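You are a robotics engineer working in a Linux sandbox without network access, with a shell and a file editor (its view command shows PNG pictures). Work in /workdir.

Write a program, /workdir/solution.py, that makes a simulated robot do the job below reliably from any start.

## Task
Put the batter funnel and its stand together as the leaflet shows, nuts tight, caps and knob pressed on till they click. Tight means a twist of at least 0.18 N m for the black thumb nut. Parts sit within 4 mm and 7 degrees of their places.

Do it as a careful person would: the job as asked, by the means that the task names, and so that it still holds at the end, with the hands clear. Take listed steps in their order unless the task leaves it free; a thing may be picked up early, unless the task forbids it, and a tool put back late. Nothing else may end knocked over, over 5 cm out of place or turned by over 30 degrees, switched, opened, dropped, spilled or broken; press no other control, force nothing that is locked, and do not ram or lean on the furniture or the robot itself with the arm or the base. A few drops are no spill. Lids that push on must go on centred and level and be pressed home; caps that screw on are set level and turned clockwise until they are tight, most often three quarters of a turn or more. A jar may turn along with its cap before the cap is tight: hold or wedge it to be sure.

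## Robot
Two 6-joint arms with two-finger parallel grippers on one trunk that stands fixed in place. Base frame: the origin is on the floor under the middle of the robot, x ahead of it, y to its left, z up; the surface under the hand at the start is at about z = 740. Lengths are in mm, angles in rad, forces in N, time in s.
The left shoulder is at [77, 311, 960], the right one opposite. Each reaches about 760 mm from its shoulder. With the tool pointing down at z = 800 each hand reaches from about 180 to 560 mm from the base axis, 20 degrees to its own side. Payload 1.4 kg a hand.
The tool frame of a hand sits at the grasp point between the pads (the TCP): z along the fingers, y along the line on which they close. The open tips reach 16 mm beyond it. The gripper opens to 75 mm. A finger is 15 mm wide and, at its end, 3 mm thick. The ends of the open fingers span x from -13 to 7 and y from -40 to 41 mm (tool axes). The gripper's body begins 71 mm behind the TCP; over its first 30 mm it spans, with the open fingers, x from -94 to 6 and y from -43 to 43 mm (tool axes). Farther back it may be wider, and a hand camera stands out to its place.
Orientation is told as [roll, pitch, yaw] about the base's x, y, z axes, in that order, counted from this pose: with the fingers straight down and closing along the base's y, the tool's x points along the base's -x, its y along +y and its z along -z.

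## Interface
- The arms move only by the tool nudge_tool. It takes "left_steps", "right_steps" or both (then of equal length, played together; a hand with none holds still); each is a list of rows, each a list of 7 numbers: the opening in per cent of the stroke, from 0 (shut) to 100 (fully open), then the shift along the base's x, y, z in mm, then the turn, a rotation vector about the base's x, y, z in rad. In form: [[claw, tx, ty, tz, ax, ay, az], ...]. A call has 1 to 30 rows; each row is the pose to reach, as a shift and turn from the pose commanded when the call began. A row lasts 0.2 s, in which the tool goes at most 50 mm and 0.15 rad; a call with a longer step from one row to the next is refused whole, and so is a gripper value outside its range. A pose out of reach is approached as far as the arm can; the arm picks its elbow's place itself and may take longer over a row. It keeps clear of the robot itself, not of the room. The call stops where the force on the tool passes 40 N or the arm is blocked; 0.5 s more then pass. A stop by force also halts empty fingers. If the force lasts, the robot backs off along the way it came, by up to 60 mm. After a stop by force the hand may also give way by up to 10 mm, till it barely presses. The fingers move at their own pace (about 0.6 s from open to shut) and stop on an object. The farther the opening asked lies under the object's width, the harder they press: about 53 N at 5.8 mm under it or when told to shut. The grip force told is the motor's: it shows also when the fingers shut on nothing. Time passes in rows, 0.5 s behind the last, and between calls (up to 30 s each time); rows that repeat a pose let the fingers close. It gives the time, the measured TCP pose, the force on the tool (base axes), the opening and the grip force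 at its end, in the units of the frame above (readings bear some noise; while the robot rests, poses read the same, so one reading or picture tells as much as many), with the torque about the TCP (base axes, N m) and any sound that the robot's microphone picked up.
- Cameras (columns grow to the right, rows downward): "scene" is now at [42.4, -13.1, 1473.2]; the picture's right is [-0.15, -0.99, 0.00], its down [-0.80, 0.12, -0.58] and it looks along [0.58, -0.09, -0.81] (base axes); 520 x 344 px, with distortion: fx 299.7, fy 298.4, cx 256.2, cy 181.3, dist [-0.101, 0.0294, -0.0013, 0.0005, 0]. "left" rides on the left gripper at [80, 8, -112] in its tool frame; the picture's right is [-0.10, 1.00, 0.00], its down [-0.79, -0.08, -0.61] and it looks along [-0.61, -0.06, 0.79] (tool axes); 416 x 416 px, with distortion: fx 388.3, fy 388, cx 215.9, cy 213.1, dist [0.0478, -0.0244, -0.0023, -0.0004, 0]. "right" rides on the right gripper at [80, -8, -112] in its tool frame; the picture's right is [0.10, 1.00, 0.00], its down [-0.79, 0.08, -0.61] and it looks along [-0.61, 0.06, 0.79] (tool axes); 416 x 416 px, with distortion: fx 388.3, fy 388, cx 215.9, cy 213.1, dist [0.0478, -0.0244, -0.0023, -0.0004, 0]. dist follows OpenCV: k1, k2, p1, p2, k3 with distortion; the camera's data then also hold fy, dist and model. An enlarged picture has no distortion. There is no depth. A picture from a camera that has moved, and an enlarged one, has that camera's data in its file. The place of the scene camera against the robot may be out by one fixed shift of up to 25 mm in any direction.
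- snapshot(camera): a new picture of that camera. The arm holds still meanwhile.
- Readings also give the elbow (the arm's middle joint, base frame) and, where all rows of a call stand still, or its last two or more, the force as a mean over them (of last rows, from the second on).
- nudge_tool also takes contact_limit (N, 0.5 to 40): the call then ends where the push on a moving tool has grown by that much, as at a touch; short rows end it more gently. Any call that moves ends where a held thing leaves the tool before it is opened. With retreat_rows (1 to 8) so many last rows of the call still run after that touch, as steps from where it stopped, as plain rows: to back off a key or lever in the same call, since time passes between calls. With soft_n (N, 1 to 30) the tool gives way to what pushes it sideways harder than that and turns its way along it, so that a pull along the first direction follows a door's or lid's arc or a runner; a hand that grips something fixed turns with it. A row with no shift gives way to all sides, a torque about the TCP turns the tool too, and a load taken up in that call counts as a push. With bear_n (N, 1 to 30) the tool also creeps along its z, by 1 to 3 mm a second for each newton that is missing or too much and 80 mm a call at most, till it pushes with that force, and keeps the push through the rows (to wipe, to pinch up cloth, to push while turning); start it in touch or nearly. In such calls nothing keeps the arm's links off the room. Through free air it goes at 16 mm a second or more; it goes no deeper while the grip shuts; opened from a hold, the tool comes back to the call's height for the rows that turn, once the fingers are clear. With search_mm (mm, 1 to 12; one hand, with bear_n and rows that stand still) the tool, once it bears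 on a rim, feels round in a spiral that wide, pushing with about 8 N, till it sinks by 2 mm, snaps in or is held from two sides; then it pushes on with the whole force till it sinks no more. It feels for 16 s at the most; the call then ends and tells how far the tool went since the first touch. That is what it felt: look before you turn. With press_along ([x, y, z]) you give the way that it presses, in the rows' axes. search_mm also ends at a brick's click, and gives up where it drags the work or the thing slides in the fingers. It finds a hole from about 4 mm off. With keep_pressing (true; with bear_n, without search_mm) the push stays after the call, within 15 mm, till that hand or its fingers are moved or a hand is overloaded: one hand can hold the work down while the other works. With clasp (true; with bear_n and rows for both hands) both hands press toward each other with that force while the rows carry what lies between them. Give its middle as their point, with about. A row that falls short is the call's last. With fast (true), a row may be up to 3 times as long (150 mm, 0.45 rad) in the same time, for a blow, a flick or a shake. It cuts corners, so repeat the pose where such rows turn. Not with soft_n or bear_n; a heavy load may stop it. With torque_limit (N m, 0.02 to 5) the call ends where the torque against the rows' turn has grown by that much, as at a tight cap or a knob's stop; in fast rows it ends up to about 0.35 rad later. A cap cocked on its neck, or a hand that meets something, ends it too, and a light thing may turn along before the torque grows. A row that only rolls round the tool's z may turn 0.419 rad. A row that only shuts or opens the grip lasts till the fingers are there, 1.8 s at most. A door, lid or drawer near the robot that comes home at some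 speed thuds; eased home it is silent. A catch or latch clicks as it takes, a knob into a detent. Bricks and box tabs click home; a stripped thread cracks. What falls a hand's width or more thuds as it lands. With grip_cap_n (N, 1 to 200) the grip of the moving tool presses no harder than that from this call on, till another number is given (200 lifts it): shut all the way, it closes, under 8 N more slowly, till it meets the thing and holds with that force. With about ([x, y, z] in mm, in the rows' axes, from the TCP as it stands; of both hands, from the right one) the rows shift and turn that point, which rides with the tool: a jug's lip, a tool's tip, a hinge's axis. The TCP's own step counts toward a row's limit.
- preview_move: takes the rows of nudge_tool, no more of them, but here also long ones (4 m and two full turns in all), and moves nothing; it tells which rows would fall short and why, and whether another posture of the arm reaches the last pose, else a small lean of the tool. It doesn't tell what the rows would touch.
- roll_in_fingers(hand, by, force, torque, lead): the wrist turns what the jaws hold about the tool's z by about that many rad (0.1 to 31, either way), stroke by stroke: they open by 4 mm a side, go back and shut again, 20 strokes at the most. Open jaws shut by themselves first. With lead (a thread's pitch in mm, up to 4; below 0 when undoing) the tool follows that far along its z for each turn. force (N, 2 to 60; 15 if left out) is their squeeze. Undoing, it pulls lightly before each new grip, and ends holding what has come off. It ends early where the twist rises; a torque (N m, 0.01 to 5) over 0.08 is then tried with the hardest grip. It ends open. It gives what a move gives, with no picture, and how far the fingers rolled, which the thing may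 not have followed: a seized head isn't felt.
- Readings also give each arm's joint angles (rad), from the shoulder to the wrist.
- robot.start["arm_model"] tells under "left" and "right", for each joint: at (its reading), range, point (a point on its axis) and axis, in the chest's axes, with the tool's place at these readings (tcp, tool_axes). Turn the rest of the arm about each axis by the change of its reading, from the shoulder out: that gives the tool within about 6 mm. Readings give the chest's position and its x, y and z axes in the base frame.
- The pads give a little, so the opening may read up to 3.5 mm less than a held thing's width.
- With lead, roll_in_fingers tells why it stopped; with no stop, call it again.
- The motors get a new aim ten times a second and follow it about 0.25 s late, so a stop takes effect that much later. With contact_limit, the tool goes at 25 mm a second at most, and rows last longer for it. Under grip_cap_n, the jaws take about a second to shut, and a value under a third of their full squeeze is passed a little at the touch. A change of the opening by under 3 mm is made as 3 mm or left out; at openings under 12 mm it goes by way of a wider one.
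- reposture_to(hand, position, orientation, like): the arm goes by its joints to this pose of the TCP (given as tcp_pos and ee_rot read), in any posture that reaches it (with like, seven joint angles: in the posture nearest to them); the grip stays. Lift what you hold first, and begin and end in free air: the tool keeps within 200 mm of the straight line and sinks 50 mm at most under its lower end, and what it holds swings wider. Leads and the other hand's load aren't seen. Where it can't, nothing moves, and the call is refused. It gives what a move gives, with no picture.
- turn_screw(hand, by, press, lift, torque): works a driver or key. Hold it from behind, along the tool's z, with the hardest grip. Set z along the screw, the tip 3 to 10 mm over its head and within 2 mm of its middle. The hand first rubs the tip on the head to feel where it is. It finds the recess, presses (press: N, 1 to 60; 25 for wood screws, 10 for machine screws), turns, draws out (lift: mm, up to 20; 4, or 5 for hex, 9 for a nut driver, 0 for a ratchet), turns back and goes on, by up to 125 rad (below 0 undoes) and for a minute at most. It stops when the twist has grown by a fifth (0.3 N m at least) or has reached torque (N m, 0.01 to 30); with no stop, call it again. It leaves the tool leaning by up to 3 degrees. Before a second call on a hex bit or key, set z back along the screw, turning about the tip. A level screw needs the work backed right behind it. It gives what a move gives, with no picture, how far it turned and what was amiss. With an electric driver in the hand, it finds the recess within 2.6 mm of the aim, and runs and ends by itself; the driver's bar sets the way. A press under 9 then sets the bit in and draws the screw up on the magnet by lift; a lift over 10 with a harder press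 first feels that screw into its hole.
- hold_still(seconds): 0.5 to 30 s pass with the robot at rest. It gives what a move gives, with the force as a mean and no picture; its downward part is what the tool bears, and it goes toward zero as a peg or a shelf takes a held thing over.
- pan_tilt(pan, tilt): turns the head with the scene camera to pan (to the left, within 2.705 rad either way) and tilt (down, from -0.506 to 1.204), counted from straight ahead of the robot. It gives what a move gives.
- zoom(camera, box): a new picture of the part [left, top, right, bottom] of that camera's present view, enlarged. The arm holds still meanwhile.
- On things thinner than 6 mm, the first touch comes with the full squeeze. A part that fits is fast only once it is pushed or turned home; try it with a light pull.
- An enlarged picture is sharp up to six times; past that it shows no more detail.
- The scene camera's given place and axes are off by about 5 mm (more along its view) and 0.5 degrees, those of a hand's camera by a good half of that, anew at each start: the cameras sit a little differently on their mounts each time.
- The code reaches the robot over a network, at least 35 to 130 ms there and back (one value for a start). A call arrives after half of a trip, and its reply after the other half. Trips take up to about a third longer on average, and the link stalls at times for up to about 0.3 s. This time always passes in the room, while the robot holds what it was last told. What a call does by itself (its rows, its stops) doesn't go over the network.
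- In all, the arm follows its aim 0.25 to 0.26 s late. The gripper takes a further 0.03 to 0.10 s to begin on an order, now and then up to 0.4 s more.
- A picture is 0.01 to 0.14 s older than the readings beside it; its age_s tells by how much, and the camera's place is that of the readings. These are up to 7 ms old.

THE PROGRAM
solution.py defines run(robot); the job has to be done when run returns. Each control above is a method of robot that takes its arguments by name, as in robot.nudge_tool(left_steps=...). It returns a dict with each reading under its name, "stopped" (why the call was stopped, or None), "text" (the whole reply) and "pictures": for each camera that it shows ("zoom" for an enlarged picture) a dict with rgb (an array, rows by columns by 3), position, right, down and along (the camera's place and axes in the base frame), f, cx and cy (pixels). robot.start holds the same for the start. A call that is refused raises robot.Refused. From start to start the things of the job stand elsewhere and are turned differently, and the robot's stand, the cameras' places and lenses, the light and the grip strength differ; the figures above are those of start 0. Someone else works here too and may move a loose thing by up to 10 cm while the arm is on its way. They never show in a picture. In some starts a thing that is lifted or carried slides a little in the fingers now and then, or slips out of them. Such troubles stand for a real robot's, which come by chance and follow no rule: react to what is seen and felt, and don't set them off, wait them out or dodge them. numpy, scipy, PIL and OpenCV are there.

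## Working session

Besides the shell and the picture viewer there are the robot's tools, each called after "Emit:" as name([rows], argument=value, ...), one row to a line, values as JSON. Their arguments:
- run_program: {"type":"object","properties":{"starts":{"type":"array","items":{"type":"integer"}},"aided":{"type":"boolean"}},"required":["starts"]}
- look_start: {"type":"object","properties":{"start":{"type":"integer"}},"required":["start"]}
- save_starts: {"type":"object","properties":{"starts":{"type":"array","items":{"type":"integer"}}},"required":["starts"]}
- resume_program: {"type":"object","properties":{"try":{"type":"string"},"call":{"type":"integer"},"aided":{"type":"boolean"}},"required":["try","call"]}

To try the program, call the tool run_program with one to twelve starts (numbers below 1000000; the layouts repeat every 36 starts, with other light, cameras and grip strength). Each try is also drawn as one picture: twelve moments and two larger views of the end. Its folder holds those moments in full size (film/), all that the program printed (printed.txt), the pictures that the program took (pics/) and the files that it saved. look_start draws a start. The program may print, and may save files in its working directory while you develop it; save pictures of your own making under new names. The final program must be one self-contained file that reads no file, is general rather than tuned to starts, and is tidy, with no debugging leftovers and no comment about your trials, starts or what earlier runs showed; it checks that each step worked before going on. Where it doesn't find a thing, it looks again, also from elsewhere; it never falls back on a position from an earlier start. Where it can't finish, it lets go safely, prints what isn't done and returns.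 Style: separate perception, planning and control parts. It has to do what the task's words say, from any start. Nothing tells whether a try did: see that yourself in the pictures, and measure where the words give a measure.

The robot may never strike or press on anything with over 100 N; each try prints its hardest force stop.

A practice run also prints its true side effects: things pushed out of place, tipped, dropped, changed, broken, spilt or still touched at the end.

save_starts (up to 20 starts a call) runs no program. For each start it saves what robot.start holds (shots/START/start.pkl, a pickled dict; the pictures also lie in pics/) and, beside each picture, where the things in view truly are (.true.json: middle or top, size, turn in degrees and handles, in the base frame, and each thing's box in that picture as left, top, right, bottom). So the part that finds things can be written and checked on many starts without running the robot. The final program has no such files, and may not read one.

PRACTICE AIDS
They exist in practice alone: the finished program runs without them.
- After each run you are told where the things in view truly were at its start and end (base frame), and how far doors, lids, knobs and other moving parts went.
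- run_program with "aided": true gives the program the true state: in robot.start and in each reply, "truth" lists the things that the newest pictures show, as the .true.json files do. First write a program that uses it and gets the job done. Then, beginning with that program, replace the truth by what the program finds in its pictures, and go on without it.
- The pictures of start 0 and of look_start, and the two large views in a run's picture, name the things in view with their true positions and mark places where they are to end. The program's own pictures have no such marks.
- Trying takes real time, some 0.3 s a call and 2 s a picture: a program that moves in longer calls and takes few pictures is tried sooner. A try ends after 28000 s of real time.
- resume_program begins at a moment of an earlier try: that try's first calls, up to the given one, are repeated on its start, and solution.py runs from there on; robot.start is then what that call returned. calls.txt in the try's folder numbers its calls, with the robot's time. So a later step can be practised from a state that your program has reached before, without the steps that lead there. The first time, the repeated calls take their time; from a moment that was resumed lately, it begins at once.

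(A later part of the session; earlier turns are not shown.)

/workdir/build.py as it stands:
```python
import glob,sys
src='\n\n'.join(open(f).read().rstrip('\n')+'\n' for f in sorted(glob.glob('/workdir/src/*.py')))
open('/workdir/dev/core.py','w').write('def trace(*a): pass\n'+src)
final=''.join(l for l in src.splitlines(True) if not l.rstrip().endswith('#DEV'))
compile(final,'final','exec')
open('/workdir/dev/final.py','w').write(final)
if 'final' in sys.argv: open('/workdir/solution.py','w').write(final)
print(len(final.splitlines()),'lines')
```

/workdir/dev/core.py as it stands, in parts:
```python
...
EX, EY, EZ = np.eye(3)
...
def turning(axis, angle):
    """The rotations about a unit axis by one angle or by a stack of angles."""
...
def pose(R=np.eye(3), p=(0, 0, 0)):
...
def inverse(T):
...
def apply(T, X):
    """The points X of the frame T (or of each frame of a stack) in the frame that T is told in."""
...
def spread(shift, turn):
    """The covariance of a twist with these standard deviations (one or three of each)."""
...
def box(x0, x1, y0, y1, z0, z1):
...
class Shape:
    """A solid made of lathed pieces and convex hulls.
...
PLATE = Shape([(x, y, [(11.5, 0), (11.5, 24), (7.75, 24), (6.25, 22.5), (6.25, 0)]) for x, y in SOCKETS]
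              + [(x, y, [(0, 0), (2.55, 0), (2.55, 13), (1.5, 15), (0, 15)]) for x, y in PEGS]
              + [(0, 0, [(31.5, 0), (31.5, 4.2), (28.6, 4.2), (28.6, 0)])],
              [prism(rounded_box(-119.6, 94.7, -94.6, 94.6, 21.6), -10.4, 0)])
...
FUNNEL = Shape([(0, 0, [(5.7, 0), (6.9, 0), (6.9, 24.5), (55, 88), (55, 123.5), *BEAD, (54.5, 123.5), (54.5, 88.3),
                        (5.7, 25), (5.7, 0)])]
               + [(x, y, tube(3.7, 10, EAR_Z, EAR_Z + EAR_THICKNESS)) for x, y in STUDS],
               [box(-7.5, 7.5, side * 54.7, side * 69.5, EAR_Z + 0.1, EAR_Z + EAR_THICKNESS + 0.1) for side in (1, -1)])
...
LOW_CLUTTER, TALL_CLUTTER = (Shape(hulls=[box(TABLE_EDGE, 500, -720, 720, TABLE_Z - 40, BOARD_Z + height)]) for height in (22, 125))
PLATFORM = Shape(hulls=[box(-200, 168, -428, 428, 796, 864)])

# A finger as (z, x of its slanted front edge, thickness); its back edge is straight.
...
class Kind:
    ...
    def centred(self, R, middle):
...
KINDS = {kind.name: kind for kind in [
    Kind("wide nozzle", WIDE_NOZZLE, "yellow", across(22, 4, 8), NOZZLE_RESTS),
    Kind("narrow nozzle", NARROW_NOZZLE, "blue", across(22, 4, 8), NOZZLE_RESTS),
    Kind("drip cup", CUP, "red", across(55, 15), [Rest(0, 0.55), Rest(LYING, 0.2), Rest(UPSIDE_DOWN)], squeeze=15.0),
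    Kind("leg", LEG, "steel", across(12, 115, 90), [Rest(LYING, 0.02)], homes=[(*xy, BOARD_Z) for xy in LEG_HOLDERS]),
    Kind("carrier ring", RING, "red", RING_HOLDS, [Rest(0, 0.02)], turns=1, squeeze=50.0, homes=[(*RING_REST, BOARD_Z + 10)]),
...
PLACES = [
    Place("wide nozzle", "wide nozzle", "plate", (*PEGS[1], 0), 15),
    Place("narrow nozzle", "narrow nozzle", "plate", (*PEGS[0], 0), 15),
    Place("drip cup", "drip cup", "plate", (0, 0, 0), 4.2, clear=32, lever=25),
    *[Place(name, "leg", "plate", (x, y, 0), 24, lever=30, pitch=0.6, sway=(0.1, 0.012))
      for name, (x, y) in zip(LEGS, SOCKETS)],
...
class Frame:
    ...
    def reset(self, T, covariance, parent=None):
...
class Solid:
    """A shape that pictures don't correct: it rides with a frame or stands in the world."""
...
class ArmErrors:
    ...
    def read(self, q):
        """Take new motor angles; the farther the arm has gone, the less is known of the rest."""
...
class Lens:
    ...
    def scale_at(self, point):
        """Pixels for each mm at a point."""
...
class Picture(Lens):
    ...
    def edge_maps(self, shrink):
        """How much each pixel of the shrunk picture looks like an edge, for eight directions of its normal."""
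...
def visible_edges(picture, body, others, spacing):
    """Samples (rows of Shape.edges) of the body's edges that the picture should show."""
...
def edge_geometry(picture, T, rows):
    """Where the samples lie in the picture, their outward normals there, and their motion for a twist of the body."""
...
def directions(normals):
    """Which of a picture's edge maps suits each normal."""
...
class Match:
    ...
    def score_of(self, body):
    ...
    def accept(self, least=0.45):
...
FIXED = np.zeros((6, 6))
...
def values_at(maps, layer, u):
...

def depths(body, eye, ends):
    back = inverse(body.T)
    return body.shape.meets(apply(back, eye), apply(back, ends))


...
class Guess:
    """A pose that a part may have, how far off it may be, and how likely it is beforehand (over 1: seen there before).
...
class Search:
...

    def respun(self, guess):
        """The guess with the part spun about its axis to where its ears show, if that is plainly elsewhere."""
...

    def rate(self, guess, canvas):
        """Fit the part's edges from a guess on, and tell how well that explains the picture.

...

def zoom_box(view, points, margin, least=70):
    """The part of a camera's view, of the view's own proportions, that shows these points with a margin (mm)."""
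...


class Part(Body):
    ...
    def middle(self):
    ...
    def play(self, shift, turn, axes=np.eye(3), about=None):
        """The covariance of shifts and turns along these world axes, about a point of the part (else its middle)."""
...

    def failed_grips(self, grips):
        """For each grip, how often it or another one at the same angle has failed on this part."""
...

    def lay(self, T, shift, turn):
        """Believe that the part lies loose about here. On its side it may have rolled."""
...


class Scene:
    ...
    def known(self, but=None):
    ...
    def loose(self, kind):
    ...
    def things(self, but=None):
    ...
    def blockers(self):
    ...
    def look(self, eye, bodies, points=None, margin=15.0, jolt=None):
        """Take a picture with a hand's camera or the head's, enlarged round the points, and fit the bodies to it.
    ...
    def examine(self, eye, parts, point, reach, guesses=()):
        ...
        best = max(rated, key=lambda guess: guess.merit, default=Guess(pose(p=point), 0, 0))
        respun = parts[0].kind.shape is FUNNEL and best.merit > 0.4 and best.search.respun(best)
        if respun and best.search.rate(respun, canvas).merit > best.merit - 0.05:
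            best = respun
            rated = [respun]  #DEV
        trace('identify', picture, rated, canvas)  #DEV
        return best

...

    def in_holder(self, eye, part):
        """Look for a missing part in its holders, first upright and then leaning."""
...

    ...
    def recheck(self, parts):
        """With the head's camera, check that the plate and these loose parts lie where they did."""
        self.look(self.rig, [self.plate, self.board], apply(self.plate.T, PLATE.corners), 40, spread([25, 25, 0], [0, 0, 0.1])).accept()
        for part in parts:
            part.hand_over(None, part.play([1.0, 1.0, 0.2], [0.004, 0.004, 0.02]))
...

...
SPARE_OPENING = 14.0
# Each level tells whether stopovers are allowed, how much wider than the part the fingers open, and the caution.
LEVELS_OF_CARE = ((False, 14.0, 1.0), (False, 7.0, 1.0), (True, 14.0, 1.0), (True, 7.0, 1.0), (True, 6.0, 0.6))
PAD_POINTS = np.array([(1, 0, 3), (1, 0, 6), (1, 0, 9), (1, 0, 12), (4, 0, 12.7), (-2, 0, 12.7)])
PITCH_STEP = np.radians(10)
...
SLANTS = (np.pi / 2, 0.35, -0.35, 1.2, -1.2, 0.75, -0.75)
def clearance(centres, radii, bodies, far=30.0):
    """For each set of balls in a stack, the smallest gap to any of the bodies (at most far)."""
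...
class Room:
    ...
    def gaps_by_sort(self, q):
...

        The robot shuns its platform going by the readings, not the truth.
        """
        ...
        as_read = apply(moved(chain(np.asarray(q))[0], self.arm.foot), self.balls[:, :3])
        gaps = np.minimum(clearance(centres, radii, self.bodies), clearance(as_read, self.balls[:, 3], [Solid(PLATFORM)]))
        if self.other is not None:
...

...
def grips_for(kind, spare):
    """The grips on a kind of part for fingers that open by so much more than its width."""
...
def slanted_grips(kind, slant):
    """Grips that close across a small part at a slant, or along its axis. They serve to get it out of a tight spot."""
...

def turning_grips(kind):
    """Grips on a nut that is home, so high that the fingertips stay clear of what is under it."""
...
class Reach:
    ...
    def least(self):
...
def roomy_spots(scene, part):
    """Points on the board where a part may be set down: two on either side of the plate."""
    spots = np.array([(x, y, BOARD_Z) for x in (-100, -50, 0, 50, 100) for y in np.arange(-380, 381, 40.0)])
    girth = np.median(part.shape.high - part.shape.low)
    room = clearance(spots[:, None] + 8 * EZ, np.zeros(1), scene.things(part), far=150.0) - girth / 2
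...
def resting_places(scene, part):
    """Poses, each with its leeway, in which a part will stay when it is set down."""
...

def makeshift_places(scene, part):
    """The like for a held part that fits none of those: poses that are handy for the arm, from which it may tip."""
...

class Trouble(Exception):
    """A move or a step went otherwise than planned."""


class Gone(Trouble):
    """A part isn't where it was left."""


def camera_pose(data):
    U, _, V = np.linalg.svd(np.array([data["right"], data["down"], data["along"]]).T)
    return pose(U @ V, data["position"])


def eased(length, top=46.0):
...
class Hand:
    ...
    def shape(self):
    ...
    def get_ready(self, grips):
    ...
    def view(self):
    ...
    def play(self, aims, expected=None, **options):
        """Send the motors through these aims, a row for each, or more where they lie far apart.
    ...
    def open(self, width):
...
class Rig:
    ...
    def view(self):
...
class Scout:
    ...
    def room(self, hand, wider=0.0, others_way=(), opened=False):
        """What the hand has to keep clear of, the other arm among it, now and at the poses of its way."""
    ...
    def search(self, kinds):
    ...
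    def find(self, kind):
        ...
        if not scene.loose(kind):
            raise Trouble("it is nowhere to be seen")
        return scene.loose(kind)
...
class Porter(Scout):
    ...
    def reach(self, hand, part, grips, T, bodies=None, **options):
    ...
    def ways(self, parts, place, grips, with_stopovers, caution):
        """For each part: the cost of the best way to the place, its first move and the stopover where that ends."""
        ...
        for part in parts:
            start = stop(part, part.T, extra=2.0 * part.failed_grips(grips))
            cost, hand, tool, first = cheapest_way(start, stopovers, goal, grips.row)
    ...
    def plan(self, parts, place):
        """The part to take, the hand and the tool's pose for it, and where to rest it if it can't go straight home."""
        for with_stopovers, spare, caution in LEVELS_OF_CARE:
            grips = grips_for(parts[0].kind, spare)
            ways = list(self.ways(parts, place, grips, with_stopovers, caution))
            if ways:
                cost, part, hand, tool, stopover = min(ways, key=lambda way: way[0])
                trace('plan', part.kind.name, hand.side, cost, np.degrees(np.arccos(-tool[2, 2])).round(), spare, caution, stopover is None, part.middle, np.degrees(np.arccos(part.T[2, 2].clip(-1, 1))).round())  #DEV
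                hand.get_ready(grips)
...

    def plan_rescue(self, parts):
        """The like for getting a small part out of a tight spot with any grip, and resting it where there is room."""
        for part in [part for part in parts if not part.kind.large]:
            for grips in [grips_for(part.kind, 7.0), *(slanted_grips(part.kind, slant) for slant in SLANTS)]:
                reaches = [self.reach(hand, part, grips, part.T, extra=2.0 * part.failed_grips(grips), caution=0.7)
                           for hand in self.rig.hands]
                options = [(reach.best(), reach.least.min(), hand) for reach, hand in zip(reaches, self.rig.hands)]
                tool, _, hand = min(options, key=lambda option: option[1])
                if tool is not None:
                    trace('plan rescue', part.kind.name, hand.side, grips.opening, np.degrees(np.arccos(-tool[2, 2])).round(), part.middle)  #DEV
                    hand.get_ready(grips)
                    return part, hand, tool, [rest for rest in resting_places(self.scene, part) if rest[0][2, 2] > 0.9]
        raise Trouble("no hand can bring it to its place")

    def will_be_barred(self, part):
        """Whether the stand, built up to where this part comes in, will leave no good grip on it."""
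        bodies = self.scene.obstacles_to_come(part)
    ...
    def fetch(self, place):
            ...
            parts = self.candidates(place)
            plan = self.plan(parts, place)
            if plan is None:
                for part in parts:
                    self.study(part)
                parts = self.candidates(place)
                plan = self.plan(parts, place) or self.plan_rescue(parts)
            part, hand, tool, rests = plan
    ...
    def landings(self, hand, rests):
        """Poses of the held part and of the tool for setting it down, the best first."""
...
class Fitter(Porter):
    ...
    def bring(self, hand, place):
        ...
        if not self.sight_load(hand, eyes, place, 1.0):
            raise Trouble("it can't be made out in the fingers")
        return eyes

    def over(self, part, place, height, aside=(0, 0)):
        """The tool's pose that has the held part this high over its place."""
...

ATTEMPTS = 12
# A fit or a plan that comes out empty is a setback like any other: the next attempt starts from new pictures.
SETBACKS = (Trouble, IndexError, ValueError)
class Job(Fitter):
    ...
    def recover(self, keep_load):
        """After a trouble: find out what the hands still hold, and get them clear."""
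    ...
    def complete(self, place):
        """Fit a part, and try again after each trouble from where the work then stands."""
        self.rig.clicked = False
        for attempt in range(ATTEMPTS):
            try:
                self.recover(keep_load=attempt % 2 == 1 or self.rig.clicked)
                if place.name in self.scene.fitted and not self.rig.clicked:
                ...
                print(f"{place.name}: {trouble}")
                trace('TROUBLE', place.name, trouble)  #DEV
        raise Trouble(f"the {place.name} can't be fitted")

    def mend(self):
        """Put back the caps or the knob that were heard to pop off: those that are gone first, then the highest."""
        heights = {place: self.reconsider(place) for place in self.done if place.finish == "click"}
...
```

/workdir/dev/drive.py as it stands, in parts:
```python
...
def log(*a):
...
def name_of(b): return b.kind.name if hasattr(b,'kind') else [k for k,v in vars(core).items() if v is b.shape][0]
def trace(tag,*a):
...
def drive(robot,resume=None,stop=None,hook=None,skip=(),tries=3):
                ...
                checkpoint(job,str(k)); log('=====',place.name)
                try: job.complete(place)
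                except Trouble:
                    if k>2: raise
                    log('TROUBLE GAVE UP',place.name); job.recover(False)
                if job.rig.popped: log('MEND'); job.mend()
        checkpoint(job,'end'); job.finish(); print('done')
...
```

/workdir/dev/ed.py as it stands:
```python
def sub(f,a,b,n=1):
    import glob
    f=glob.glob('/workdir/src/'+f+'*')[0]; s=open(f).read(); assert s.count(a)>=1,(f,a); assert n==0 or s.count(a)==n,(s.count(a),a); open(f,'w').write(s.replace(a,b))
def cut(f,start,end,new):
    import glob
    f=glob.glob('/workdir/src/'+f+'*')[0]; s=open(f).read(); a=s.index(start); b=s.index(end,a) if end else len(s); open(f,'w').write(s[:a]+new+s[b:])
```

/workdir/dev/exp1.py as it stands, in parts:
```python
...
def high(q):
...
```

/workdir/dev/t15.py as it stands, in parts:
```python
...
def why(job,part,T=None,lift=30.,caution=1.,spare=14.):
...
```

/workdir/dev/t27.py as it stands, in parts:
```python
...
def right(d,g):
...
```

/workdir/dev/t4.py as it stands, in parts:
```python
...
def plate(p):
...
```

```bash
cd /workdir/dev && python3 - <<'E'
from ed import *
sub('b_','''PLATFORM = Shape(hulls=[box(-200, 168, -428, 428, 796, 864)])
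''','''DECK = box(-200, 168, -428, 428, 796, 864)
PLATFORM, TRUNK = Shape(hulls=[DECK]), Shape([(60, y, [(0, 858), (56, 858), (56, 1015), (0, 1015)]) for y in (300, -300)], [DECK])
''')
sub('h_','[Solid(PLATFORM)]','[Solid(TRUNK)]')
sub('h_','The robot shuns its platform going','The robot shuns its own trunk going')
E
python3 ../build.py; cat > t47.py <<'E'
from t46 import *
job=off('048_start29/ck/0414_t.pkl'); sc=job.scene; STATE['job']=job
part=sc.loose(KINDS['wide nozzle'])[0]; part.tried=[]
why(job,part); open('log.txt','w'); p=job.plan([part],PLACES[0]); print(open('log.txt').read())
job=off(sorted(glob.glob('/workdir/runs/048_start21/ck/*_t.pkl'))[2].split('runs/')[1]); sc=job.scene; STATE['job']=job
part=sc.loose(KINDS['funnel'])[0]; why(job,part); print(part.T)
for T,l in resting_places(sc,part)[:40:3]: why(job,part,T)
E
python3 t47.py; cd ..; python3 lk.py 490 048.21:386,410,411
```

```text
3010 lines
wide nozzle [-198.07 -300.14  750.28] base [ 175.94 -284.56  751.64] tilt 109.0
  left down 6912 joints 878 floors 0 all 0 pitches []
  right down 6912 joints 2926 floors 45 all 13 pitches [-130]
[414 549s] plan wide nozzle right 28.67 21.0 6.0 0.6 False [-198.07 -300.14  750.28] 109.0

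funnel [  68.89 -310.41  814.63] base [ 605.63 -337.55  812.91] tilt 0.0
  left down 1152 joints 0 floors 0 all 0 pitches []
  right down 1152 joints 256 floors 256 all 215 pitches [-20, -10, 20, 30, 40, 50, 60]
[[   1.     -0.      0.01   68.54]
 [   0.      1.     -0.   -310.39]
 [  -0.01    0.      1.    751.65]
 [   0.      0.      0.      1.  ]]
```

View /workdir/pics/a.png

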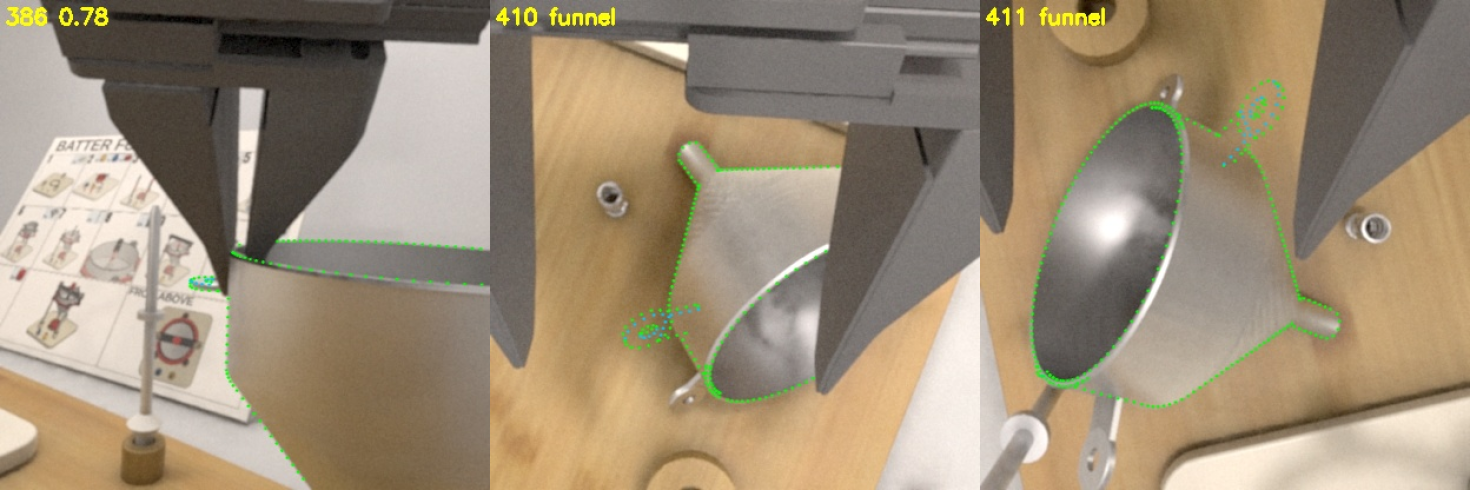

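```bash
cd /workdir/dev && cat > t47.py <<'E'
from t46 import *
for run,n in (('048_start21','0945'),):
    job=off(f'{run}/ck/{n}_t.pkl'); sc=job.scene; hand=job.rig.hands[1]; part=hand.load
    print(hand.T, part.middle, part.T[:3,3], hand.width)
    skin=apply(part.T,part.shape.skin)
    print([(name_of(b),clearance(skin[None],np.zeros(len(skin)),[b],200)[0].round()) for b in sc.things(part)])
E
python3 t47.py; cd ..; grep -n -B6 -A3 "left the tool" runs/044_start12/log.txt | cut -c1-140 | head -20; grep -H "left the tool\|slipped" runs/04*/log.txt runs/03*/log.txt | grep TROUBLE | cut -c1-120; ls runs/044_start12/ck | tail -5
```

```text
[[  -0.6    -0.52    0.61   35.31]
 [  -0.34    0.85    0.39 -118.06]
 [  -0.72    0.03   -0.69 1006.07]
 [   0.      0.      0.      1.  ]] [  68.81 -159.67  943.63] [  67.77 -161.48  880.69] 0.0
[('PLATE', np.int64(114)), ('HOLDERS', np.int64(113)), ('LEAFLET', np.int64(128)), ('TOWEL', np.int64(200)), ('wide nozzle', np.int64(200)), ('narrow nozzle', np.int64(200)), ('drip cup', np.int64(169)), ('leg', np.int64(117)), ('leg', np.int64(96)), ('leg', np.int64(184)), ('carrier ring', np.int64(55)), ('cap', np.int64(89)), ('cap', np.int64(110)), ('cap', np.int64(178)), ('valve rod', np.int64(24)), ('spring', np.int64(133)), ('bridge', np.int64(172)), ('thumb nut', np.int64(200)), ('thumb nut', np.int64(200)), ('knob', np.int64(187))]
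664-[1003 1240s] steer right [ 0.5 -0.2 -0.9 -4.1 -1.6  5.9] 0
665-[1004 1240s] look 495 r 0.67 s5.3 funnel:0.67/249/2.0
666-[1005 1241s] steer right [-0.9  0.6  0.  -3.9  8.   3.7] 1
667-[1007 1243s] steer right [ 0.7  0.2  1.4 -0.3 -5.2 -4.8] 1
668-[1008 1244s] grip 3.1 50.3
669-[1010 1245s] look 496 r 0.77 s1.9 funnel:0.77/235/3.6
670:[1012 1250s] STOPPED stopped in row 6 (right hand): the held thing left the tool; the commanded pose is now the measured one
671-[1012 1253s] CHECKPOINT t real 1955 cpu 406
672:[1012 1253s] TROUBLE funnel stopped in row 6 (right hand): the held thing left the tool; the commanded pose is now the measured one
673-[1016 1256s] look 497 head 0.73 s0.4 PLATE:0.91/500/0.0 BOARD:0.35/223/0.1
674-[1017 1256s] look 498 head 0.45 s0.7 valve rod:0.45/202/0.7
675-[1018 1256s] look 499 head 0.46 s2.9 bridge:0.46/383/3.6
runs/044_start12/log.txt:[1012 1253s] TROUBLE funnel stopped in row 6 (right hand): the held thing left the tool; the co
runs/044_start42/log.txt:[810 878s] TROUBLE spring stopped in row 3 (right hand): the held thing left the tool; the comm
runs/044_start9/log.txt:[863 1078s] TROUBLE left thumb nut stopped in row 30 (left hand): the held thing left the tool; 
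runs/044_start9/log.txt:[883 1125s] TROUBLE left thumb nut stopped in row 20 (left hand): the held thing left the tool; 
runs/044_start9/log.txt:[898 1159s] TROUBLE left thumb nut stopped in row 4 (left hand): the held thing left the tool; t
runs/048_start21/log.txt:[945 947s] TROUBLE funnel stopped in row 8 (right hand): the held thing left the tool; the comm
runs/048_start27/log.txt:[195 223s] TROUBLE drip cup stopped in row 3 (right hand): the held thing left the tool; the co
runs/034_start15/log.txt:[291 256s] TROUBLE wide nozzle stopped in row 19 (right hand): the held thing left the tool; th
runs/036_start3/log.txt:[967 1168s] TROUBLE left thumb nut stopped in row 24 (left hand): the held thing left the tool; 
1099_t.pkl
1130_t.pkl
1161_t.pkl
1192_t.pkl
1223_t.pkl
```

```bash
cd /workdir/dev && cat > t47.py <<'E'
from t46 import *
for run,n in (('044_start12','1012'),('048_start27','0195'),('044_start42','0810')):
    job=off(f'{run}/ck/{n}_t.pkl'); sc=job.scene; hand=job.rig.hands[1]; part=hand.load
    print(hand.T, part.middle, part.T[:3,3], hand.width)
    skin=apply(part.T,part.shape.skin)
    print(sorted([(int(clearance(skin[None],np.zeros(len(skin)),[b],200)[0]),name_of(b)) for b in sc.things(part)])[:3])
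E
python3 t47.py; cd ..; grep -H "plan funnel" runs/04*/log.txt runs/03*/log.txt runs/02*/log.txt| cut -c1-130; sed -n 938,947p runs/048_start21/calls.txt; ls runs/048_start21/film
```

```text
[[  -0.69   -0.49    0.54  -55.33]
 [  -0.39    0.87    0.3  -348.26]
 [  -0.62   -0.     -0.79  941.27]
 [   0.      0.      0.      1.  ]] [ -76.49 -298.93  879.63] [ -75.27 -298.41  816.67] 0.0
[(35, 'bridge'), (50, 'thumb nut'), (124, 'HOLDERS')]
[[  -0.43   -0.87    0.23 -150.92]
 [  -0.75    0.49    0.45  291.04]
 [  -0.5     0.02   -0.86  804.23]
 [   0.      0.      0.      1.  ]] [-148.78  295.14  793.85] [-148.84  295.16  783.  ] 27.5
[(28, 'carrier ring'), (51, 'HOLDERS'), (153, 'knob')]
[[  -0.97    0.     -0.25 -161.68]
 [   0.      1.     -0.   -390.61]
 [   0.25   -0.     -0.97  791.97]
 [   0.      0.      0.      1.  ]] [-168.73 -390.68  775.12] [-181.22 -390.76  771.54] 0.3
[(21, 'thumb nut'), (96, 'bridge'), (108, 'thumb nut')]
runs/044_start10/log.txt:[712 706s] plan funnel right 6.96 50.0 14.0 1.0 True [  68.2 -310.2  815.3] 0.0
runs/044_start12/log.txt:[1000 1233s] plan funnel right 6.82 40.0 14.0 1.0 True [  63.9 -311.4  815. ] 0.0
runs/044_start12/log.txt:[1046 1260s] plan funnel right 6.77 40.0 14.0 1.0 True [-148.9 -274.6  815.1] 1.0
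runs/044_start12/log.txt:[1066 1298s] plan funnel right 6.76 39.0 14.0 1.0 True [-145.1 -274.5  807.8] 1.0
runs/044_start12/log.txt:[1097 1303s] plan funnel right 6.77 17.0 14.0 1.0 True [-134.2 -275.6  790.7] 57.0
runs/044_start12/log.txt:[1128 1325s] plan funnel right 6.75 18.0 14.0 1.0 True [-141.3 -278.9  795.7] 58.0
runs/044_start12/log.txt:[1159 1347s] plan funnel right 6.77 41.0 14.0 1.0 True [-147.6 -275.7  815. ] 2.0
runs/044_start12/log.txt:[1190 1370s] plan funnel right 6.77 41.0 14.0 1.0 True [-147.8 -275.6  815. ] 2.0
runs/044_start12/log.txt:[1221 1391s] plan funnel right 6.75 16.0 14.0 1.0 True [-141.9 -280.6  795.2] 56.0
runs/044_start17/log.txt:[1429 1138s] plan funnel right 6.59 31.0 14.0 1.0 True [ 104.2 -345.9  815.2] 1.0
runs/044_start36/log.txt:[551 560s] plan funnel right 6.58 30.0 14.0 1.0 True [  64.9 -349.9  815.3] 0.0
runs/044_start37/log.txt:[590 697s] plan funnel right 6.65 30.0 14.0 1.0 True [  71.7 -399.9  815.1] 0.0
runs/044_start40/log.txt:[603 632s] plan funnel right 6.62 30.0 14.0 1.0 True [  70.1 -310.3  815.1] 0.0
runs/044_start42/log.txt:[698 754s] plan funnel right 6.58 29.0 14.0 1.0 True [  64.6 -359.8  815.2] 1.0
runs/044_start43/log.txt:[709 693s] plan funnel right 6.64 30.0 14.0 1.0 True [  96.4 -329.7  815.2] 0.0
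runs/044_start51/log.txt:[805 860s] plan funnel right 6.74 30.0 14.0 1.0 True [ 116.1 -322.2  815.2] 0.0
runs/044_start8/log.txt:[731 786s] plan funnel right 6.65 30.0 14.0 1.0 True [ 114.7 -359.3  815.1] 0.0
runs/044_start9/log.txt:[481 496s] plan funnel right 6.82 30.0 14.0 1.0 True [  74.2 -399.9  815.1] 0.0
runs/048_start19/log.txt:[1006 1454s] plan funnel right 7.53 19.0 14.0 1.0 True [-109.7 -271.8  794.3] 64.0
runs/048_start19/log.txt:[1029 1473s] plan funnel right 7.44 16.0 14.0 1.0 True [-110.1 -271.3  795.4] 64.0
runs/048_start19/log.txt:[1062 1483s] plan funnel right 7.98 47.0 14.0 1.0 True [  88.8 -383.8  794.7] 63.0
runs/048_start19/log.txt:[1082 1539s] plan funnel right 7.4 85.0 14.0 1.0 True [ 101.3 -383.2  791.5] 63.0
runs/048_start19/log.txt:[1104 1561s] plan funnel right 7.19 87.0 14.0 1.0 True [ 107.  -380.1  791.9] 61.0
runs/048_start21/log.txt:[929 924s] plan funnel right 6.93 50.0 14.0 1.0 True [  68.7 -309.8  815.5] 0.0
runs/048_start22/log.txt:[890 1161s] plan funnel right 6.57 30.0 14.0 1.0 True [-140.3 -212.9  790.3] 60.0
runs/048_start23/log.txt:[723 812s] plan funnel right 6.8 40.0 14.0 1.0 True [  70.3 -310.9  814.5] 0.0
runs/048_start25/log.txt:[766 811s] plan funnel right 6.85 26.0 14.0 1.0 True [-111.2 -276.   793.2] 65.0
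runs/048_start25/log.txt:[799 824s] plan funnel right 6.67 43.0 14.0 1.0 True [ 122.6 -455.7  779. ] 64.0
runs/048_start25/log.txt:[804 867s] plan funnel right 6.67 43.0 14.0 1.0 True [ 122.3 -455.2  779.6] 64.0
runs/048_start25/log.txt:[809 869s] plan funnel right 6.67 43.0 14.0 1.0 True [ 122.2 -455.   779.9] 64.0
runs/048_start25/log.txt:[814 871s] plan funnel right 6.67 43.0 14.0 1.0 True [ 122.  -454.8  780.1] 64.0
runs/048_start25/log.txt:[819 874s] plan funnel right 6.67 43.0 14.0 1.0 True [ 122.  -454.7  780.2] 64.0
runs/048_start25/log.txt:[826 878s] plan funnel right 6.67 45.0 14.0 1.0 True [ 120.4 -453.1  782.6] 68.0
runs/048_start25/log.txt:[831 880s] plan funnel right 6.67 45.0 14.0 1.0 True [ 120.3 -453.5  782.9] 67.0
runs/048_start27/log.txt:[660 679s] plan funnel right 6.58 29.0 14.0 1.0 True [  94.6 -330.   816.7] 1.0
runs/048_start28/log.txt:[661 802s] plan funnel right 6.53 30.0 14.0 1.0 True [  95.  -331.   814.7] 0.0
runs/048_start29/log.txt:[1078 1172s] plan funnel right 6.98 11.0 14.0 1.0 True [  90.3 -483.8  778.7] 60.0
runs/048_start29/log.txt:[1084 1177s] plan funnel right 7.55 3.0 14.0 1.0 True [  92.7 -484.8  777.2] 62.0
runs/034_start0/log.txt:[605 612s] plan funnel right 6.58 30.0 14.0 1.0 True [  68.4 -348.4  814.8] 1.0
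runs/034_start14/log.txt:[949 852s] plan funnel right 6.96 50.0 14.0 1.0 True [  67.5 -342.2  815.7] 0.0
runs/034_start8/log.txt:[725 754s] plan funnel right 6.65 30.0 14.0 1.0 True [ 114.9 -359.8  814.7] 0.0
runs/036_start0/log.txt:[586 588s] plan funnel right 6.58 30.0 14.0 1.0 True [  67.8 -349.6  814.9] 0.0
runs/036_start1/log.txt:[555 578s] plan funnel right 6.66 30.0 14.0 1.0 True [  71.5 -400.6  815.1] 0.0
runs/036_start13/log.txt:[550 547s] plan funnel right 6.7 30.0 14.0 1.0 True [  55.  -353.   815.3] 0.0
runs/036_start14/log.txt:[583 560s] plan funnel right 6.96 50.0 14.0 1.0 True [  67.9 -342.1  815.3] 0.0
runs/036_start16/log.txt:[634 659s] plan funnel right 6.59 30.0 14.0 1.0 True [  80.4 -369.4  816.6] 0.0
runs/036_start2/log.txt:[498 516s] plan funnel right 6.94 50.0 14.0 1.0 True [  70.9 -311.8  814.3] 1.0
runs/036_start3/log.txt:[598 575s] plan funnel right 6.89 50.0 14.0 1.0 True [ 106.6 -388.2  815.1] 0.0
runs/036_start5/log.txt:[702 684s] plan funnel right 7.09 50.0 14.0 1.0 True [ 103.3 -323.2  815.1] 0.0
runs/036_start7/log.txt:[540 569s] plan funnel right 6.65 30.0 14.0 1.0 True [  96.5 -329.5  815.3] 0.0
runs/026_start11/log.txt:[683 616s] plan funnel right 6.74 40.0 14.0 True
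runs/026_start11/log.txt:[733 702s] plan funnel right 8.24 40.0 14.0 True
runs/026_start11/log.txt:[853 958s] plan funnel right 6.74 40.0 14.0 True
runs/026_start11/log.txt:[969 1200s] plan funnel right 6.74 40.0 14.0 True
runs/026_start11/log.txt:[1025 1301s] plan funnel right 7.65 31.0 14.0 True
runs/026_start11/log.txt:[1080 1411s] plan funnel right 6.89 55.0 14.0 True
runs/026_start11/log.txt:[1197 1666s] plan funnel right 6.74 40.0 14.0 True
runs/026_start11/log.txt:[1252 1770s] plan funnel right 7.05 53.0 14.0 True
runs/027_start11/log.txt:[683 616s] plan funnel right 6.74 40.0 14.0 True
938 934.7 s nudge_tool
939 935.5 s nudge_tool
940 936.3 s nudge_tool
941 937.4 s nudge_tool
942 938.6 s nudge_tool
943 938.7 s snapshot
944 943.2 s nudge_tool
945 946.6 s nudge_tool
946 947.4 s nudge_tool
947 948.7 s nudge_tool
00_0s.png
01_25s.png
02_71s.png
03_110s.png
04_178s.png
05_245s.png
06_373s.png
07_512s.png
08_641s.png
09_754s.png
10_943s.png
11_1082s.png
```

```bash
cd /workdir/dev && python3 - <<'E'
from ed import *
cut('f_','    def respun','    def rate(self','')
sub('f_','''def depths(body''','''def respun(picture, T, blockers):
    """The funnel's pose spun about its axis to where its ears show, if that is plainly elsewhere; else None."""
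    poses, scale = T @ pose(turning(EZ, np.arange(0, np.pi, 0.04))), picture.scale_at(T[:3, 3])
    shrink, worths = int(np.clip(2 ** np.round(np.log2(scale)), 1, 8)), []
    for spun in poses:
        rows = visible_edges(picture, Solid(FUNNEL, at=spun), blockers, 2 * scale)
        u, normals, _ = edge_geometry(picture, spun, rows[np.hypot(*rows[:, :2].T) > FUNNEL.high[0] + 1])
        worths.append((values_at(picture.edge_maps(shrink), directions(normals), (u + 0.5) / shrink - 0.5) - 0.1).sum())
    trace('respun', worths[0], max(worths), np.argmax(worths), np.median(worths))  #DEV
    return poses[np.argmax(worths)] if max(worths) > max(0, worths[-1], *worths[:2]) + 12 else None


def depths(body''')
sub('g_','''        respun = parts[0].kind.shape is FUNNEL and best.merit > 0.4 and best.search.respun(best)
        if respun and best.search.rate(respun, canvas).merit > best.merit - 0.05:
            best = respun
            rated = [respun]  #DEV
''','''        spun = respun(picture, best.fitted, self.blockers()) if parts[0].shape is FUNNEL and best.merit > 0.4 else None
        if spun is not None:
            best = best.search.rate(Guess(spun, best.shift, (*best.turn[:2], 0.04), best.odds), canvas)
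            rated = [best]  #DEV
''')
sub('g_','''    def in_holder(self''','''    def check_ears(self, eye, funnel):
        """Whether the funnel's ears are where they are believed to be. If not, the belief is put right."""
        picture = eye.picture(zoom_box(eye.view(), funnel.corners, 10))
        spun = respun(picture, funnel.T, [body for body in self.blockers() if body is not funnel])
        if spun is not None:
            funnel.reset(spun, funnel.play(2.0, 0.03), funnel.parent)
        return spun is None

    def in_holder(self''')
sub('g_','''        self.look(self.rig, [self.plate, self.board], apply(self.plate.T, PLATE.corners), 40, spread([25, 25, 0], [0, 0, 0.1])).accept()
''','''        jolt = spread([25, 25, 0], [0, 0, 0.1])
        fit = self.look(self.rig, [self.plate, self.board], apply(self.plate.T, PLATE.corners), 40, jolt)
        if not fit.accept() and len(fit.hits.get(self.plate, ())) > 150 and fit.score_of(self.plate) < 0.25:
            raise Trouble("the foot plate isn't where it was")
''')
sub('j_','''            raise Trouble("it can't be made out in the fingers")
''','''            raise Trouble("it can't be made out in the fingers")
        if part.shape is FUNNEL and not scene.check_ears(eyes[-1], part):
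            raise Trouble("its ears point elsewhere")
''')
sub('j_','raise Trouble("it is nowhere to be seen")','raise Lost("it is nowhere to be seen")')
sub('i_','''class Trouble(Exception):
    """A move or a step went otherwise than planned."""


class Gone(Trouble):
    """A part isn't where it was left."""


''','')
sub('g_','''def zoom_box''','''class Trouble(Exception):
    """A look, a move or a step went otherwise than planned."""


class Gone(Trouble):
    """A part isn't where it was left."""


class Lost(Trouble):
    """A search of the whole table hasn't found a part."""


def zoom_box''')
sub('j_','''        self.rig.clicked = False
        for attempt in range(ATTEMPTS):
            try:
''','''        self.rig.clicked, searches = False, 0
        for attempt in range(ATTEMPTS):
            try:
''')
sub('j_','''                trace('TROUBLE', place.name, trouble)  #DEV
''','''                trace('TROUBLE', place.name, trouble)  #DEV
                searches += isinstance(trouble, Lost)
            if searches == SEARCHES:
                break
''')
sub('j_','ATTEMPTS = 12\n','ATTEMPTS, SEARCHES = 12, 3\n')
sub('j_','''            plan = self.plan(parts, place)
            if plan is None:
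''','''            plan = self.plan(parts, place)
            if plan is not None and len(plan[0].tried) % 3 == 2:
                with suppress(Trouble):
                    plan = self.plan_rescue([plan[0]])
            if plan is None:
''')
s=open('drive.py').read()
s=s.replace("""                try: job.complete(place)
                except Trouble:
                    if k>2: raise
                    log('TROUBLE GAVE UP',place.name); job.recover(False)
""","""                job.complete(place)
""")
open('drive.py','w').write(s)
E
grep -n "tried" ../src/*.py | grep -v try_spots | cut -c1-140
```

```text
../src/g_scene.py:33:        self.kind, self.state, self.tried = kind, "missing", []
../src/g_scene.py:62:        return sum(0.5 * (np.abs(grips.T - T)[:, :3, :size].max((1, 2)) < 0.1) for T in self.tried for size in (3, 3, 4
../src/g_scene.py:241:        tried, guesses = [], []
../src/g_scene.py:244:            enough = sum(g.sure and g.search.kind is kind for g in guesses) >= wanted and len(tried) > wanted
../src/g_scene.py:245:            if not enough and len(tried) < (4 if kind.large else 12) and all(
../src/g_scene.py:246:                    np.linalg.norm(spot - other) > min(kind.size / 2, 40) for other in tried):
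../src/g_scene.py:247:                tried.append(spot)
../src/g_scene.py:249:        for guess, spot in sorted(zip(guesses, tried), key=lambda pair: -pair[0].merit):
../src/j_job.py:213:            if plan is not None and len(plan[0].tried) % 3 == 2:
../src/j_job.py:258:            part.tried.append(grip)
../src/j_job.py:268:            part.tried.append(grip)
../src/j_job.py:382:            part.tried.append(hand.grip)
```

```bash
cd /workdir/dev && python3 - <<'E'
from ed import *
sub('j_','''            if plan is not None and len(plan[0].tried) % 3 == 2:
                with suppress(Trouble):
                    plan = self.plan_rescue([plan[0]])
''','')
cut('g_','    def failed_grips','    def lay(','''    def distrust(self, grips):
        """A cost for each grip, by how often it or another one at the same angle has failed on this part."""
        failures = sum((np.abs(grips.T - T)[:, :3, :size].max((1, 2)) < 0.1) for T in self.tried for size in (3, 3, 4))
        return np.where(failures < 6, failures, np.inf)

''')
sub('j_','extra=2.0 * part.failed_grips(grips)','extra=part.distrust(grips)',2)
cut('j_','    def plan_rescue','    def will_be_barred','''    def plan_rescue(self, parts):
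        """The like for getting a part out of a tight spot with any grip, and resting it where it is easy to take."""
        for part in parts:
            for grips in rescue_grips(part.kind):
                reaches = [self.reach(hand, part, grips, part.T, extra=part.distrust(grips), caution=0.7)
                           for hand in self.rig.hands]
                options = [(reach.best(), reach.least.min(), hand) for reach, hand in zip(reaches, self.rig.hands)]
                tool, _, hand = min(options, key=lambda option: option[1])
                if tool is not None:
                    trace('plan rescue', part.kind.name, hand.side, grips.opening, np.degrees(np.arccos(-tool[2, 2])).round(), part.middle)  #DEV
                    hand.get_ready(grips)
                    return part, hand, tool, handy_places(self.scene, part)
            part.tried.clear()
        raise Trouble("no hand can bring it to its place")

''')
sub('h_','''def turning_grips''','''def rescue_grips(kind):
    """Sets of grips, the safest first, that serve to move a part although they may not suit its place."""
    if kind.shape is FUNNEL:
        spout = [((0, 0, z), heading, 13.8) for z in (11, 16) for heading in np.arange(12) * np.pi / 12]
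        yield grips_for(replace(kind, holds=spout, turns=0), SPARE_OPENING)
    yield grips_for(kind, 7.0)
    if not kind.large:
        yield from (slanted_grips(kind, slant) for slant in SLANTS)


def turning_grips''')
sub('h_','''def makeshift_places''','''def handy_places(scene, part):
    """Those of them from which a part is easy to take: a small one upright, a large one with its top toward the robot."""
    return [(T, leeway) for T, leeway in resting_places(scene, part) if (T[0, 2] < -0.4 if part.kind.large else T[2, 2] > 0.9)]


def makeshift_places''')
E
python3 ../build.py; cat > t47.py <<'E'
from t46 import *
job=off(sorted(glob.glob('/workdir/runs/048_start21/ck/*_t.pkl'))[-1].split('runs/')[1]); sc=job.scene; STATE['job']=job
print(sorted(glob.glob('/workdir/runs/048_start21/ck/*_t.pkl')))
part=sc.loose(KINDS['funnel'])[0]; why(job,part); print(part.T)
open('log.txt','w'); t=time.time(); print(job.plan([part],PLACES[10]),time.time()-t)
t=time.time(); p=job.plan_rescue([part]); print(time.time()-t,p[2],len(p[3]))
hand=p[1]; T0=part.T
for T,l in p[3][::3]:
    part.reset(T,FIXED); g=grips_for(part.kind,14.); w=list(job.ways([part],PLACES[10],g,False,1.0))
    print(apply(T,FUNNEL.middle),T[:3,2],w and (round(w[0][0],1),w[0][2].side))
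part.reset(T0,FIXED); part.value=inverse(p[2])@T0; part.parent=hand.tool; hand.load=part; part.state='held'
t=time.time()
for rest,tool in itertools.islice(job.landings(hand,p[3]),5): print(apply(rest,FUNNEL.middle),rest[:3,2],tool[:3,2])
print(time.time()-t,open('log.txt').read())
E
python3 t47.py
```

```text
3045 lines
['/workdir/runs/048_start21/ck/0284_t.pkl', '/workdir/runs/048_start21/ck/0535_t.pkl', '/workdir/runs/048_start21/ck/0582_t.pkl', '/workdir/runs/048_start21/ck/0625_t.pkl', '/workdir/runs/048_start21/ck/0668_t.pkl', '/workdir/runs/048_start21/ck/0945_t.pkl', '/workdir/runs/048_start21/ck/1002_t.pkl', '/workdir/runs/048_start21/ck/1012_t.pkl', '/workdir/runs/048_start21/ck/1022_t.pkl', '/workdir/runs/048_start21/ck/1032_t.pkl', '/workdir/runs/048_start21/ck/1042_t.pkl', '/workdir/runs/048_start21/ck/1053_t.pkl', '/workdir/runs/048_start21/ck/1064_t.pkl']
funnel [  42.18 -172.51  789.79] base [ 576.04 -200.43  789.13] tilt 62.0
  left down 1096 joints 0 floors 0 all 0 pitches []
  right down 1096 joints 1 floors 1 all 0 pitches []
[[  -0.12    0.7     0.71   -2.24]
 [  -0.75    0.41   -0.53 -139.3 ]
 [  -0.66   -0.59    0.47  759.95]
 [   0.      0.      0.      1.  ]]
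None 0.48340606689453125
1.565246343612671 [[  -0.6     0.45    0.66    3.7 ]
 [   0.52    0.85   -0.11 -147.25]
 [  -0.61    0.27   -0.74  774.82]
 [   0.      0.      0.      1.  ]] 0
0.00580143928527832 [1064 1081s] plan rescue funnel right 27.8 42.0 [  42.18 -172.51  789.79]
```

```bash
cd /workdir/dev && cat > t48.py <<'E'
from t46 import *
job=off('048_start21/ck/1064_t.pkl'); sc=job.scene; STATE['job']=job
part=sc.loose(KINDS['funnel'])[0]
print(list(roomy_spots(sc,part)), len(resting_places(sc,part)), part.kind.size)
for p in sc.known():
    if p.state=='loose': print(p.kind.name,p.middle.round())
E
python3 t48.py; cd ..; grep TROUBLE runs/048_start21/log.txt | head -6; grep -h TROUBLE runs/048_start2[3789]/log.txt | grep -v -E "funnel|wide noz"
```

```text
[] 0 172.0
funnel [  42. -173.  790.]
valve rod [ 120. -149.  832.]
spring [ -29. -181.  765.]
bridge [-113. -309.  766.]
thumb nut [ -89. -277.  759.]
thumb nut [-151. -346.  759.]
knob [ 189. -273.  753.]
[284 273s] TROUBLE drip cup it doesn't go in
[535 502s] TROUBLE cap on the far leg it isn't where it was seen
[582 555s] TROUBLE cap on the far leg it isn't where it was seen
[625 591s] TROUBLE cap on the far leg it isn't where it was seen
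[668 628s] TROUBLE cap on the far leg it isn't where it was seen
[945 947s] TROUBLE funnel stopped in row 8 (right hand): the held thing left the tool; the commanded pose is now the measured one
[576 654s] TROUBLE cap on the left leg the fingers missed it
[195 223s] TROUBLE drip cup stopped in row 3 (right hand): the held thing left the tool; the commanded pose is now the measured one
[186 268s] TROUBLE thumb nut it isn't where it was seen
```

```bash
cd /workdir/dev && python3 - <<'E'
from ed import *
sub('h_','girth = np.median(part.shape.high - part.shape.low)','girth = min(np.median(part.shape.high - part.shape.low), 60)')
E
python3 ../build.py; python3 t48.py | head -1; python3 t47.py | tail -32
```

```text
3045 lines
[array([-50., 180., 752.]), array([ 50., 260., 752.]), array([  50., -220.,  752.]), array([ -50., -140.,  752.])] 42 172.0
['/workdir/runs/048_start21/ck/0284_t.pkl', '/workdir/runs/048_start21/ck/0535_t.pkl', '/workdir/runs/048_start21/ck/0582_t.pkl', '/workdir/runs/048_start21/ck/0625_t.pkl', '/workdir/runs/048_start21/ck/0668_t.pkl', '/workdir/runs/048_start21/ck/0945_t.pkl', '/workdir/runs/048_start21/ck/1002_t.pkl', '/workdir/runs/048_start21/ck/1012_t.pkl', '/workdir/runs/048_start21/ck/1022_t.pkl', '/workdir/runs/048_start21/ck/1032_t.pkl', '/workdir/runs/048_start21/ck/1042_t.pkl', '/workdir/runs/048_start21/ck/1053_t.pkl', '/workdir/runs/048_start21/ck/1064_t.pkl']
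funnel [  42.18 -172.51  789.79] base [ 576.04 -200.43  789.13] tilt 62.0
  left down 1096 joints 0 floors 0 all 0 pitches []
  right down 1096 joints 1 floors 1 all 0 pitches []
[[  -0.12    0.7     0.71   -2.24]
 [  -0.75    0.41   -0.53 -139.3 ]
 [  -0.66   -0.59    0.47  759.95]
 [   0.      0.      0.      1.  ]]
None 1.4853692054748535
1.812469720840454 [[  -0.6     0.45    0.66    3.7 ]
 [   0.52    0.85   -0.11 -147.25]
 [  -0.61    0.27   -0.74  774.82]
 [   0.      0.      0.      1.  ]] 11
[-50.  180.  788.7] [-0.62  0.62  0.47] (np.float64(7.7), 'left')
[-50.   180.   788.71] [-0.88  0.    0.47] (np.float64(8.1), 'right')
[-50.  180.  788.7] [-0.62 -0.62  0.47] (np.float64(7.3), 'left')
[  50.  -220.   788.7] [-0.62 -0.62  0.47] (np.float64(7.2), 'right')
[-50.  180.  788.7] [ 0.62 -0.62  0.47] [ 0.71 -0.1  -0.7 ]
[-50.   180.   791.71] [ 0.62 -0.62  0.47] [ 0.88  0.33 -0.35]
[-50.  180.  791.7] [ 0.62 -0.62  0.47] [ 0.71 -0.1  -0.7 ]
[-50.   180.   795.71] [ 0.62 -0.62  0.47] [ 0.88  0.33 -0.35]
[-50.  180.  795.7] [ 0.62 -0.62  0.47] [ 0.71 -0.1  -0.7 ]
0.32595014572143555 [1064 1081s] plan rescue funnel right 27.8 42.0 [  42.18 -172.51  789.79]
```

```bash
cd /workdir/dev && python3 - <<'E'
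from ed import *
cut('h_','def rescue_grips','def turning_grips','''def wall_and_spout_grips(kind):
    """The funnel's grips, and those on its spout, which serve only to turn it round when it has fallen over."""
    spout = [((0, 0, 13), heading, 13.8) for heading in np.arange(12) * np.pi / 12]
    grips = grips_for(replace(kind, holds=kind.holds + spout, turns=0), 25.0)
    return replace(grips, pitch=np.where(grips.T[:, 2, 3] > 60, grips.pitch, np.pi), widths=(0, 19))


def levels_of_care(kind):
    """What to plan with, the safest first: the grips, whether stopovers are allowed, and the caution."""
    for spare, with_stopovers, caution in ((14, False, 1), (7, False, 1), (14, True, 1), (7, True, 1), (6, True, 0.6)):
        yield grips_for(kind, spare), with_stopovers, caution
    if kind.shape is FUNNEL:
        yield wall_and_spout_grips(kind), True, 0.6


''')
cut('h_','# Each level tells','PAD_POINTS','')
cut('h_','def handy_places','def makeshift_places','')
sub('j_','''        for with_stopovers, spare, caution in LEVELS_OF_CARE:
            grips = grips_for(parts[0].kind, spare)
''','''        for grips, with_stopovers, caution in levels_of_care(parts[0].kind):
''')
sub('j_',".round(), spare, caution, stopover",".round(), grips.opening, caution, stopover")
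cut('j_','    def plan_rescue','                reaches =','''    def plan_rescue(self, parts):
        """The like for getting a small part out of a tight spot with any grip, and resting it where there is room."""
        for part in parts:
            for grips in [] if part.kind.large else [grips_for(part.kind, 7), *(slanted_grips(part.kind, s) for s in SLANTS)]:
''')
sub('j_','handy_places(self.scene, part)','[rest for rest in resting_places(self.scene, part) if rest[0][2, 2] > 0.9]')
E
python3 ../build.py; cat > t47.py <<'E'
from t46 import *
job=off('048_start21/ck/1064_t.pkl'); sc=job.scene; STATE['job']=job
part=sc.loose(KINDS['funnel'])[0]; T0=part.T
open('log.txt','w')
for h in np.arange(8)*np.pi/4:
  for at in ([42,-172],[-60,-200]):
    part.reset(part.kind.centred(turning(EZ,h)@T0[:3,:3],np.r_[at,789.8]),FIXED); t=time.time(); p=job.plan([part],PLACES[10])
    print(at,part.T[:3,2],round(time.time()-t,1),p and (p[1].side,p[1].span,(inverse(part.T)@p[2])[2,3].round(),p[2][:3,2],[(apply(T,FUNNEL.middle),T[:3,2]) for T,_ in p[3]]),flush=True)
E
python3 t47.py
```

```text
3042 lines
[42, -172] [ 0.71 -0.53  0.47] 6.6 ('right', 28.0, np.float64(12.0), array([ 0.66, -0.11, -0.74]), [(array([-50. , 180. , 788.7]), array([ 0.62, -0.62,  0.47]))])
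[-60, -200] [ 0.71 -0.53  0.47] 0.1 ('right', 17, np.float64(125.0), array([ 0.04,  0.49, -0.87]), [])
[42, -172] [0.87 0.13 0.47] 3.8 ('right', 28.0, np.float64(11.0), array([ 0.76, -0.09, -0.65]), [(array([-50. , 180. , 788.7]), array([0.62, 0.62, 0.47]))])
[-60, -200] [0.87 0.13 0.47] 4.6 None
[42, -172] [0.53 0.71 0.47] 4.8 ('right', 28.0, np.float64(12.0), array([ 0.53,  0.37, -0.77]), [(array([-50. , 180. , 788.7]), array([0.62, 0.62, 0.47]))])
[-60, -200] [0.53 0.71 0.47] 2.2 ('right', 17, np.float64(122.0), array([ 0.12, -0.14, -0.98]), [(array([  50.  , -220.  ,  814.98]), array([0., 0., 1.]))])
[42, -172] [-0.13  0.87  0.47] 18.2 ('right', 28.0, np.float64(12.0), array([ 0.11,  0.63, -0.77]), [(array([-50. , 180. , 788.7]), array([0.62, 0.62, 0.47]))])
[-60, -200] [-0.13  0.87  0.47] 0.1 ('right', 17, np.float64(125.0), array([ 0.19, -0.19, -0.96]), [])
[42, -172] [-0.71  0.53  0.47] 0.2 ('left', 17, np.float64(125.0), array([0.99, 0.11, 0.  ]), [])
[-60, -200] [-0.71  0.53  0.47] 0.1 ('right', 17, np.float64(125.0), array([ 0.8 ,  0.31, -0.51]), [])
[42, -172] [-0.87 -0.13  0.47] 1.7 ('right', 17, np.float64(123.0), array([ 0.91,  0.23, -0.34]), [(array([ -50.  , -140.  ,  814.98]), array([0., 0., 1.]))])
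[-60, -200] [-0.87 -0.13  0.47] 0.1 ('left', 17, np.float64(125.0), array([ 0.69, -0.67, -0.27]), [])
[42, -172] [-0.53 -0.71  0.47] 0.0 ('right', 17, np.float64(125.0), array([ 0.65, -0.08, -0.75]), [])
[-60, -200] [-0.53 -0.71  0.47] 0.0 ('right', 17, np.float64(125.0), array([ 0.53,  0.13, -0.84]), [])
[42, -172] [ 0.13 -0.87  0.47] 0.0 ('right', 17, np.float64(125.0), array([ 0.01,  0.21, -0.98]), [])
[-60, -200] [ 0.13 -0.87  0.47] 0.1 ('right', 17, np.float64(125.0), array([ 0.01,  0.21, -0.98]), [])
```

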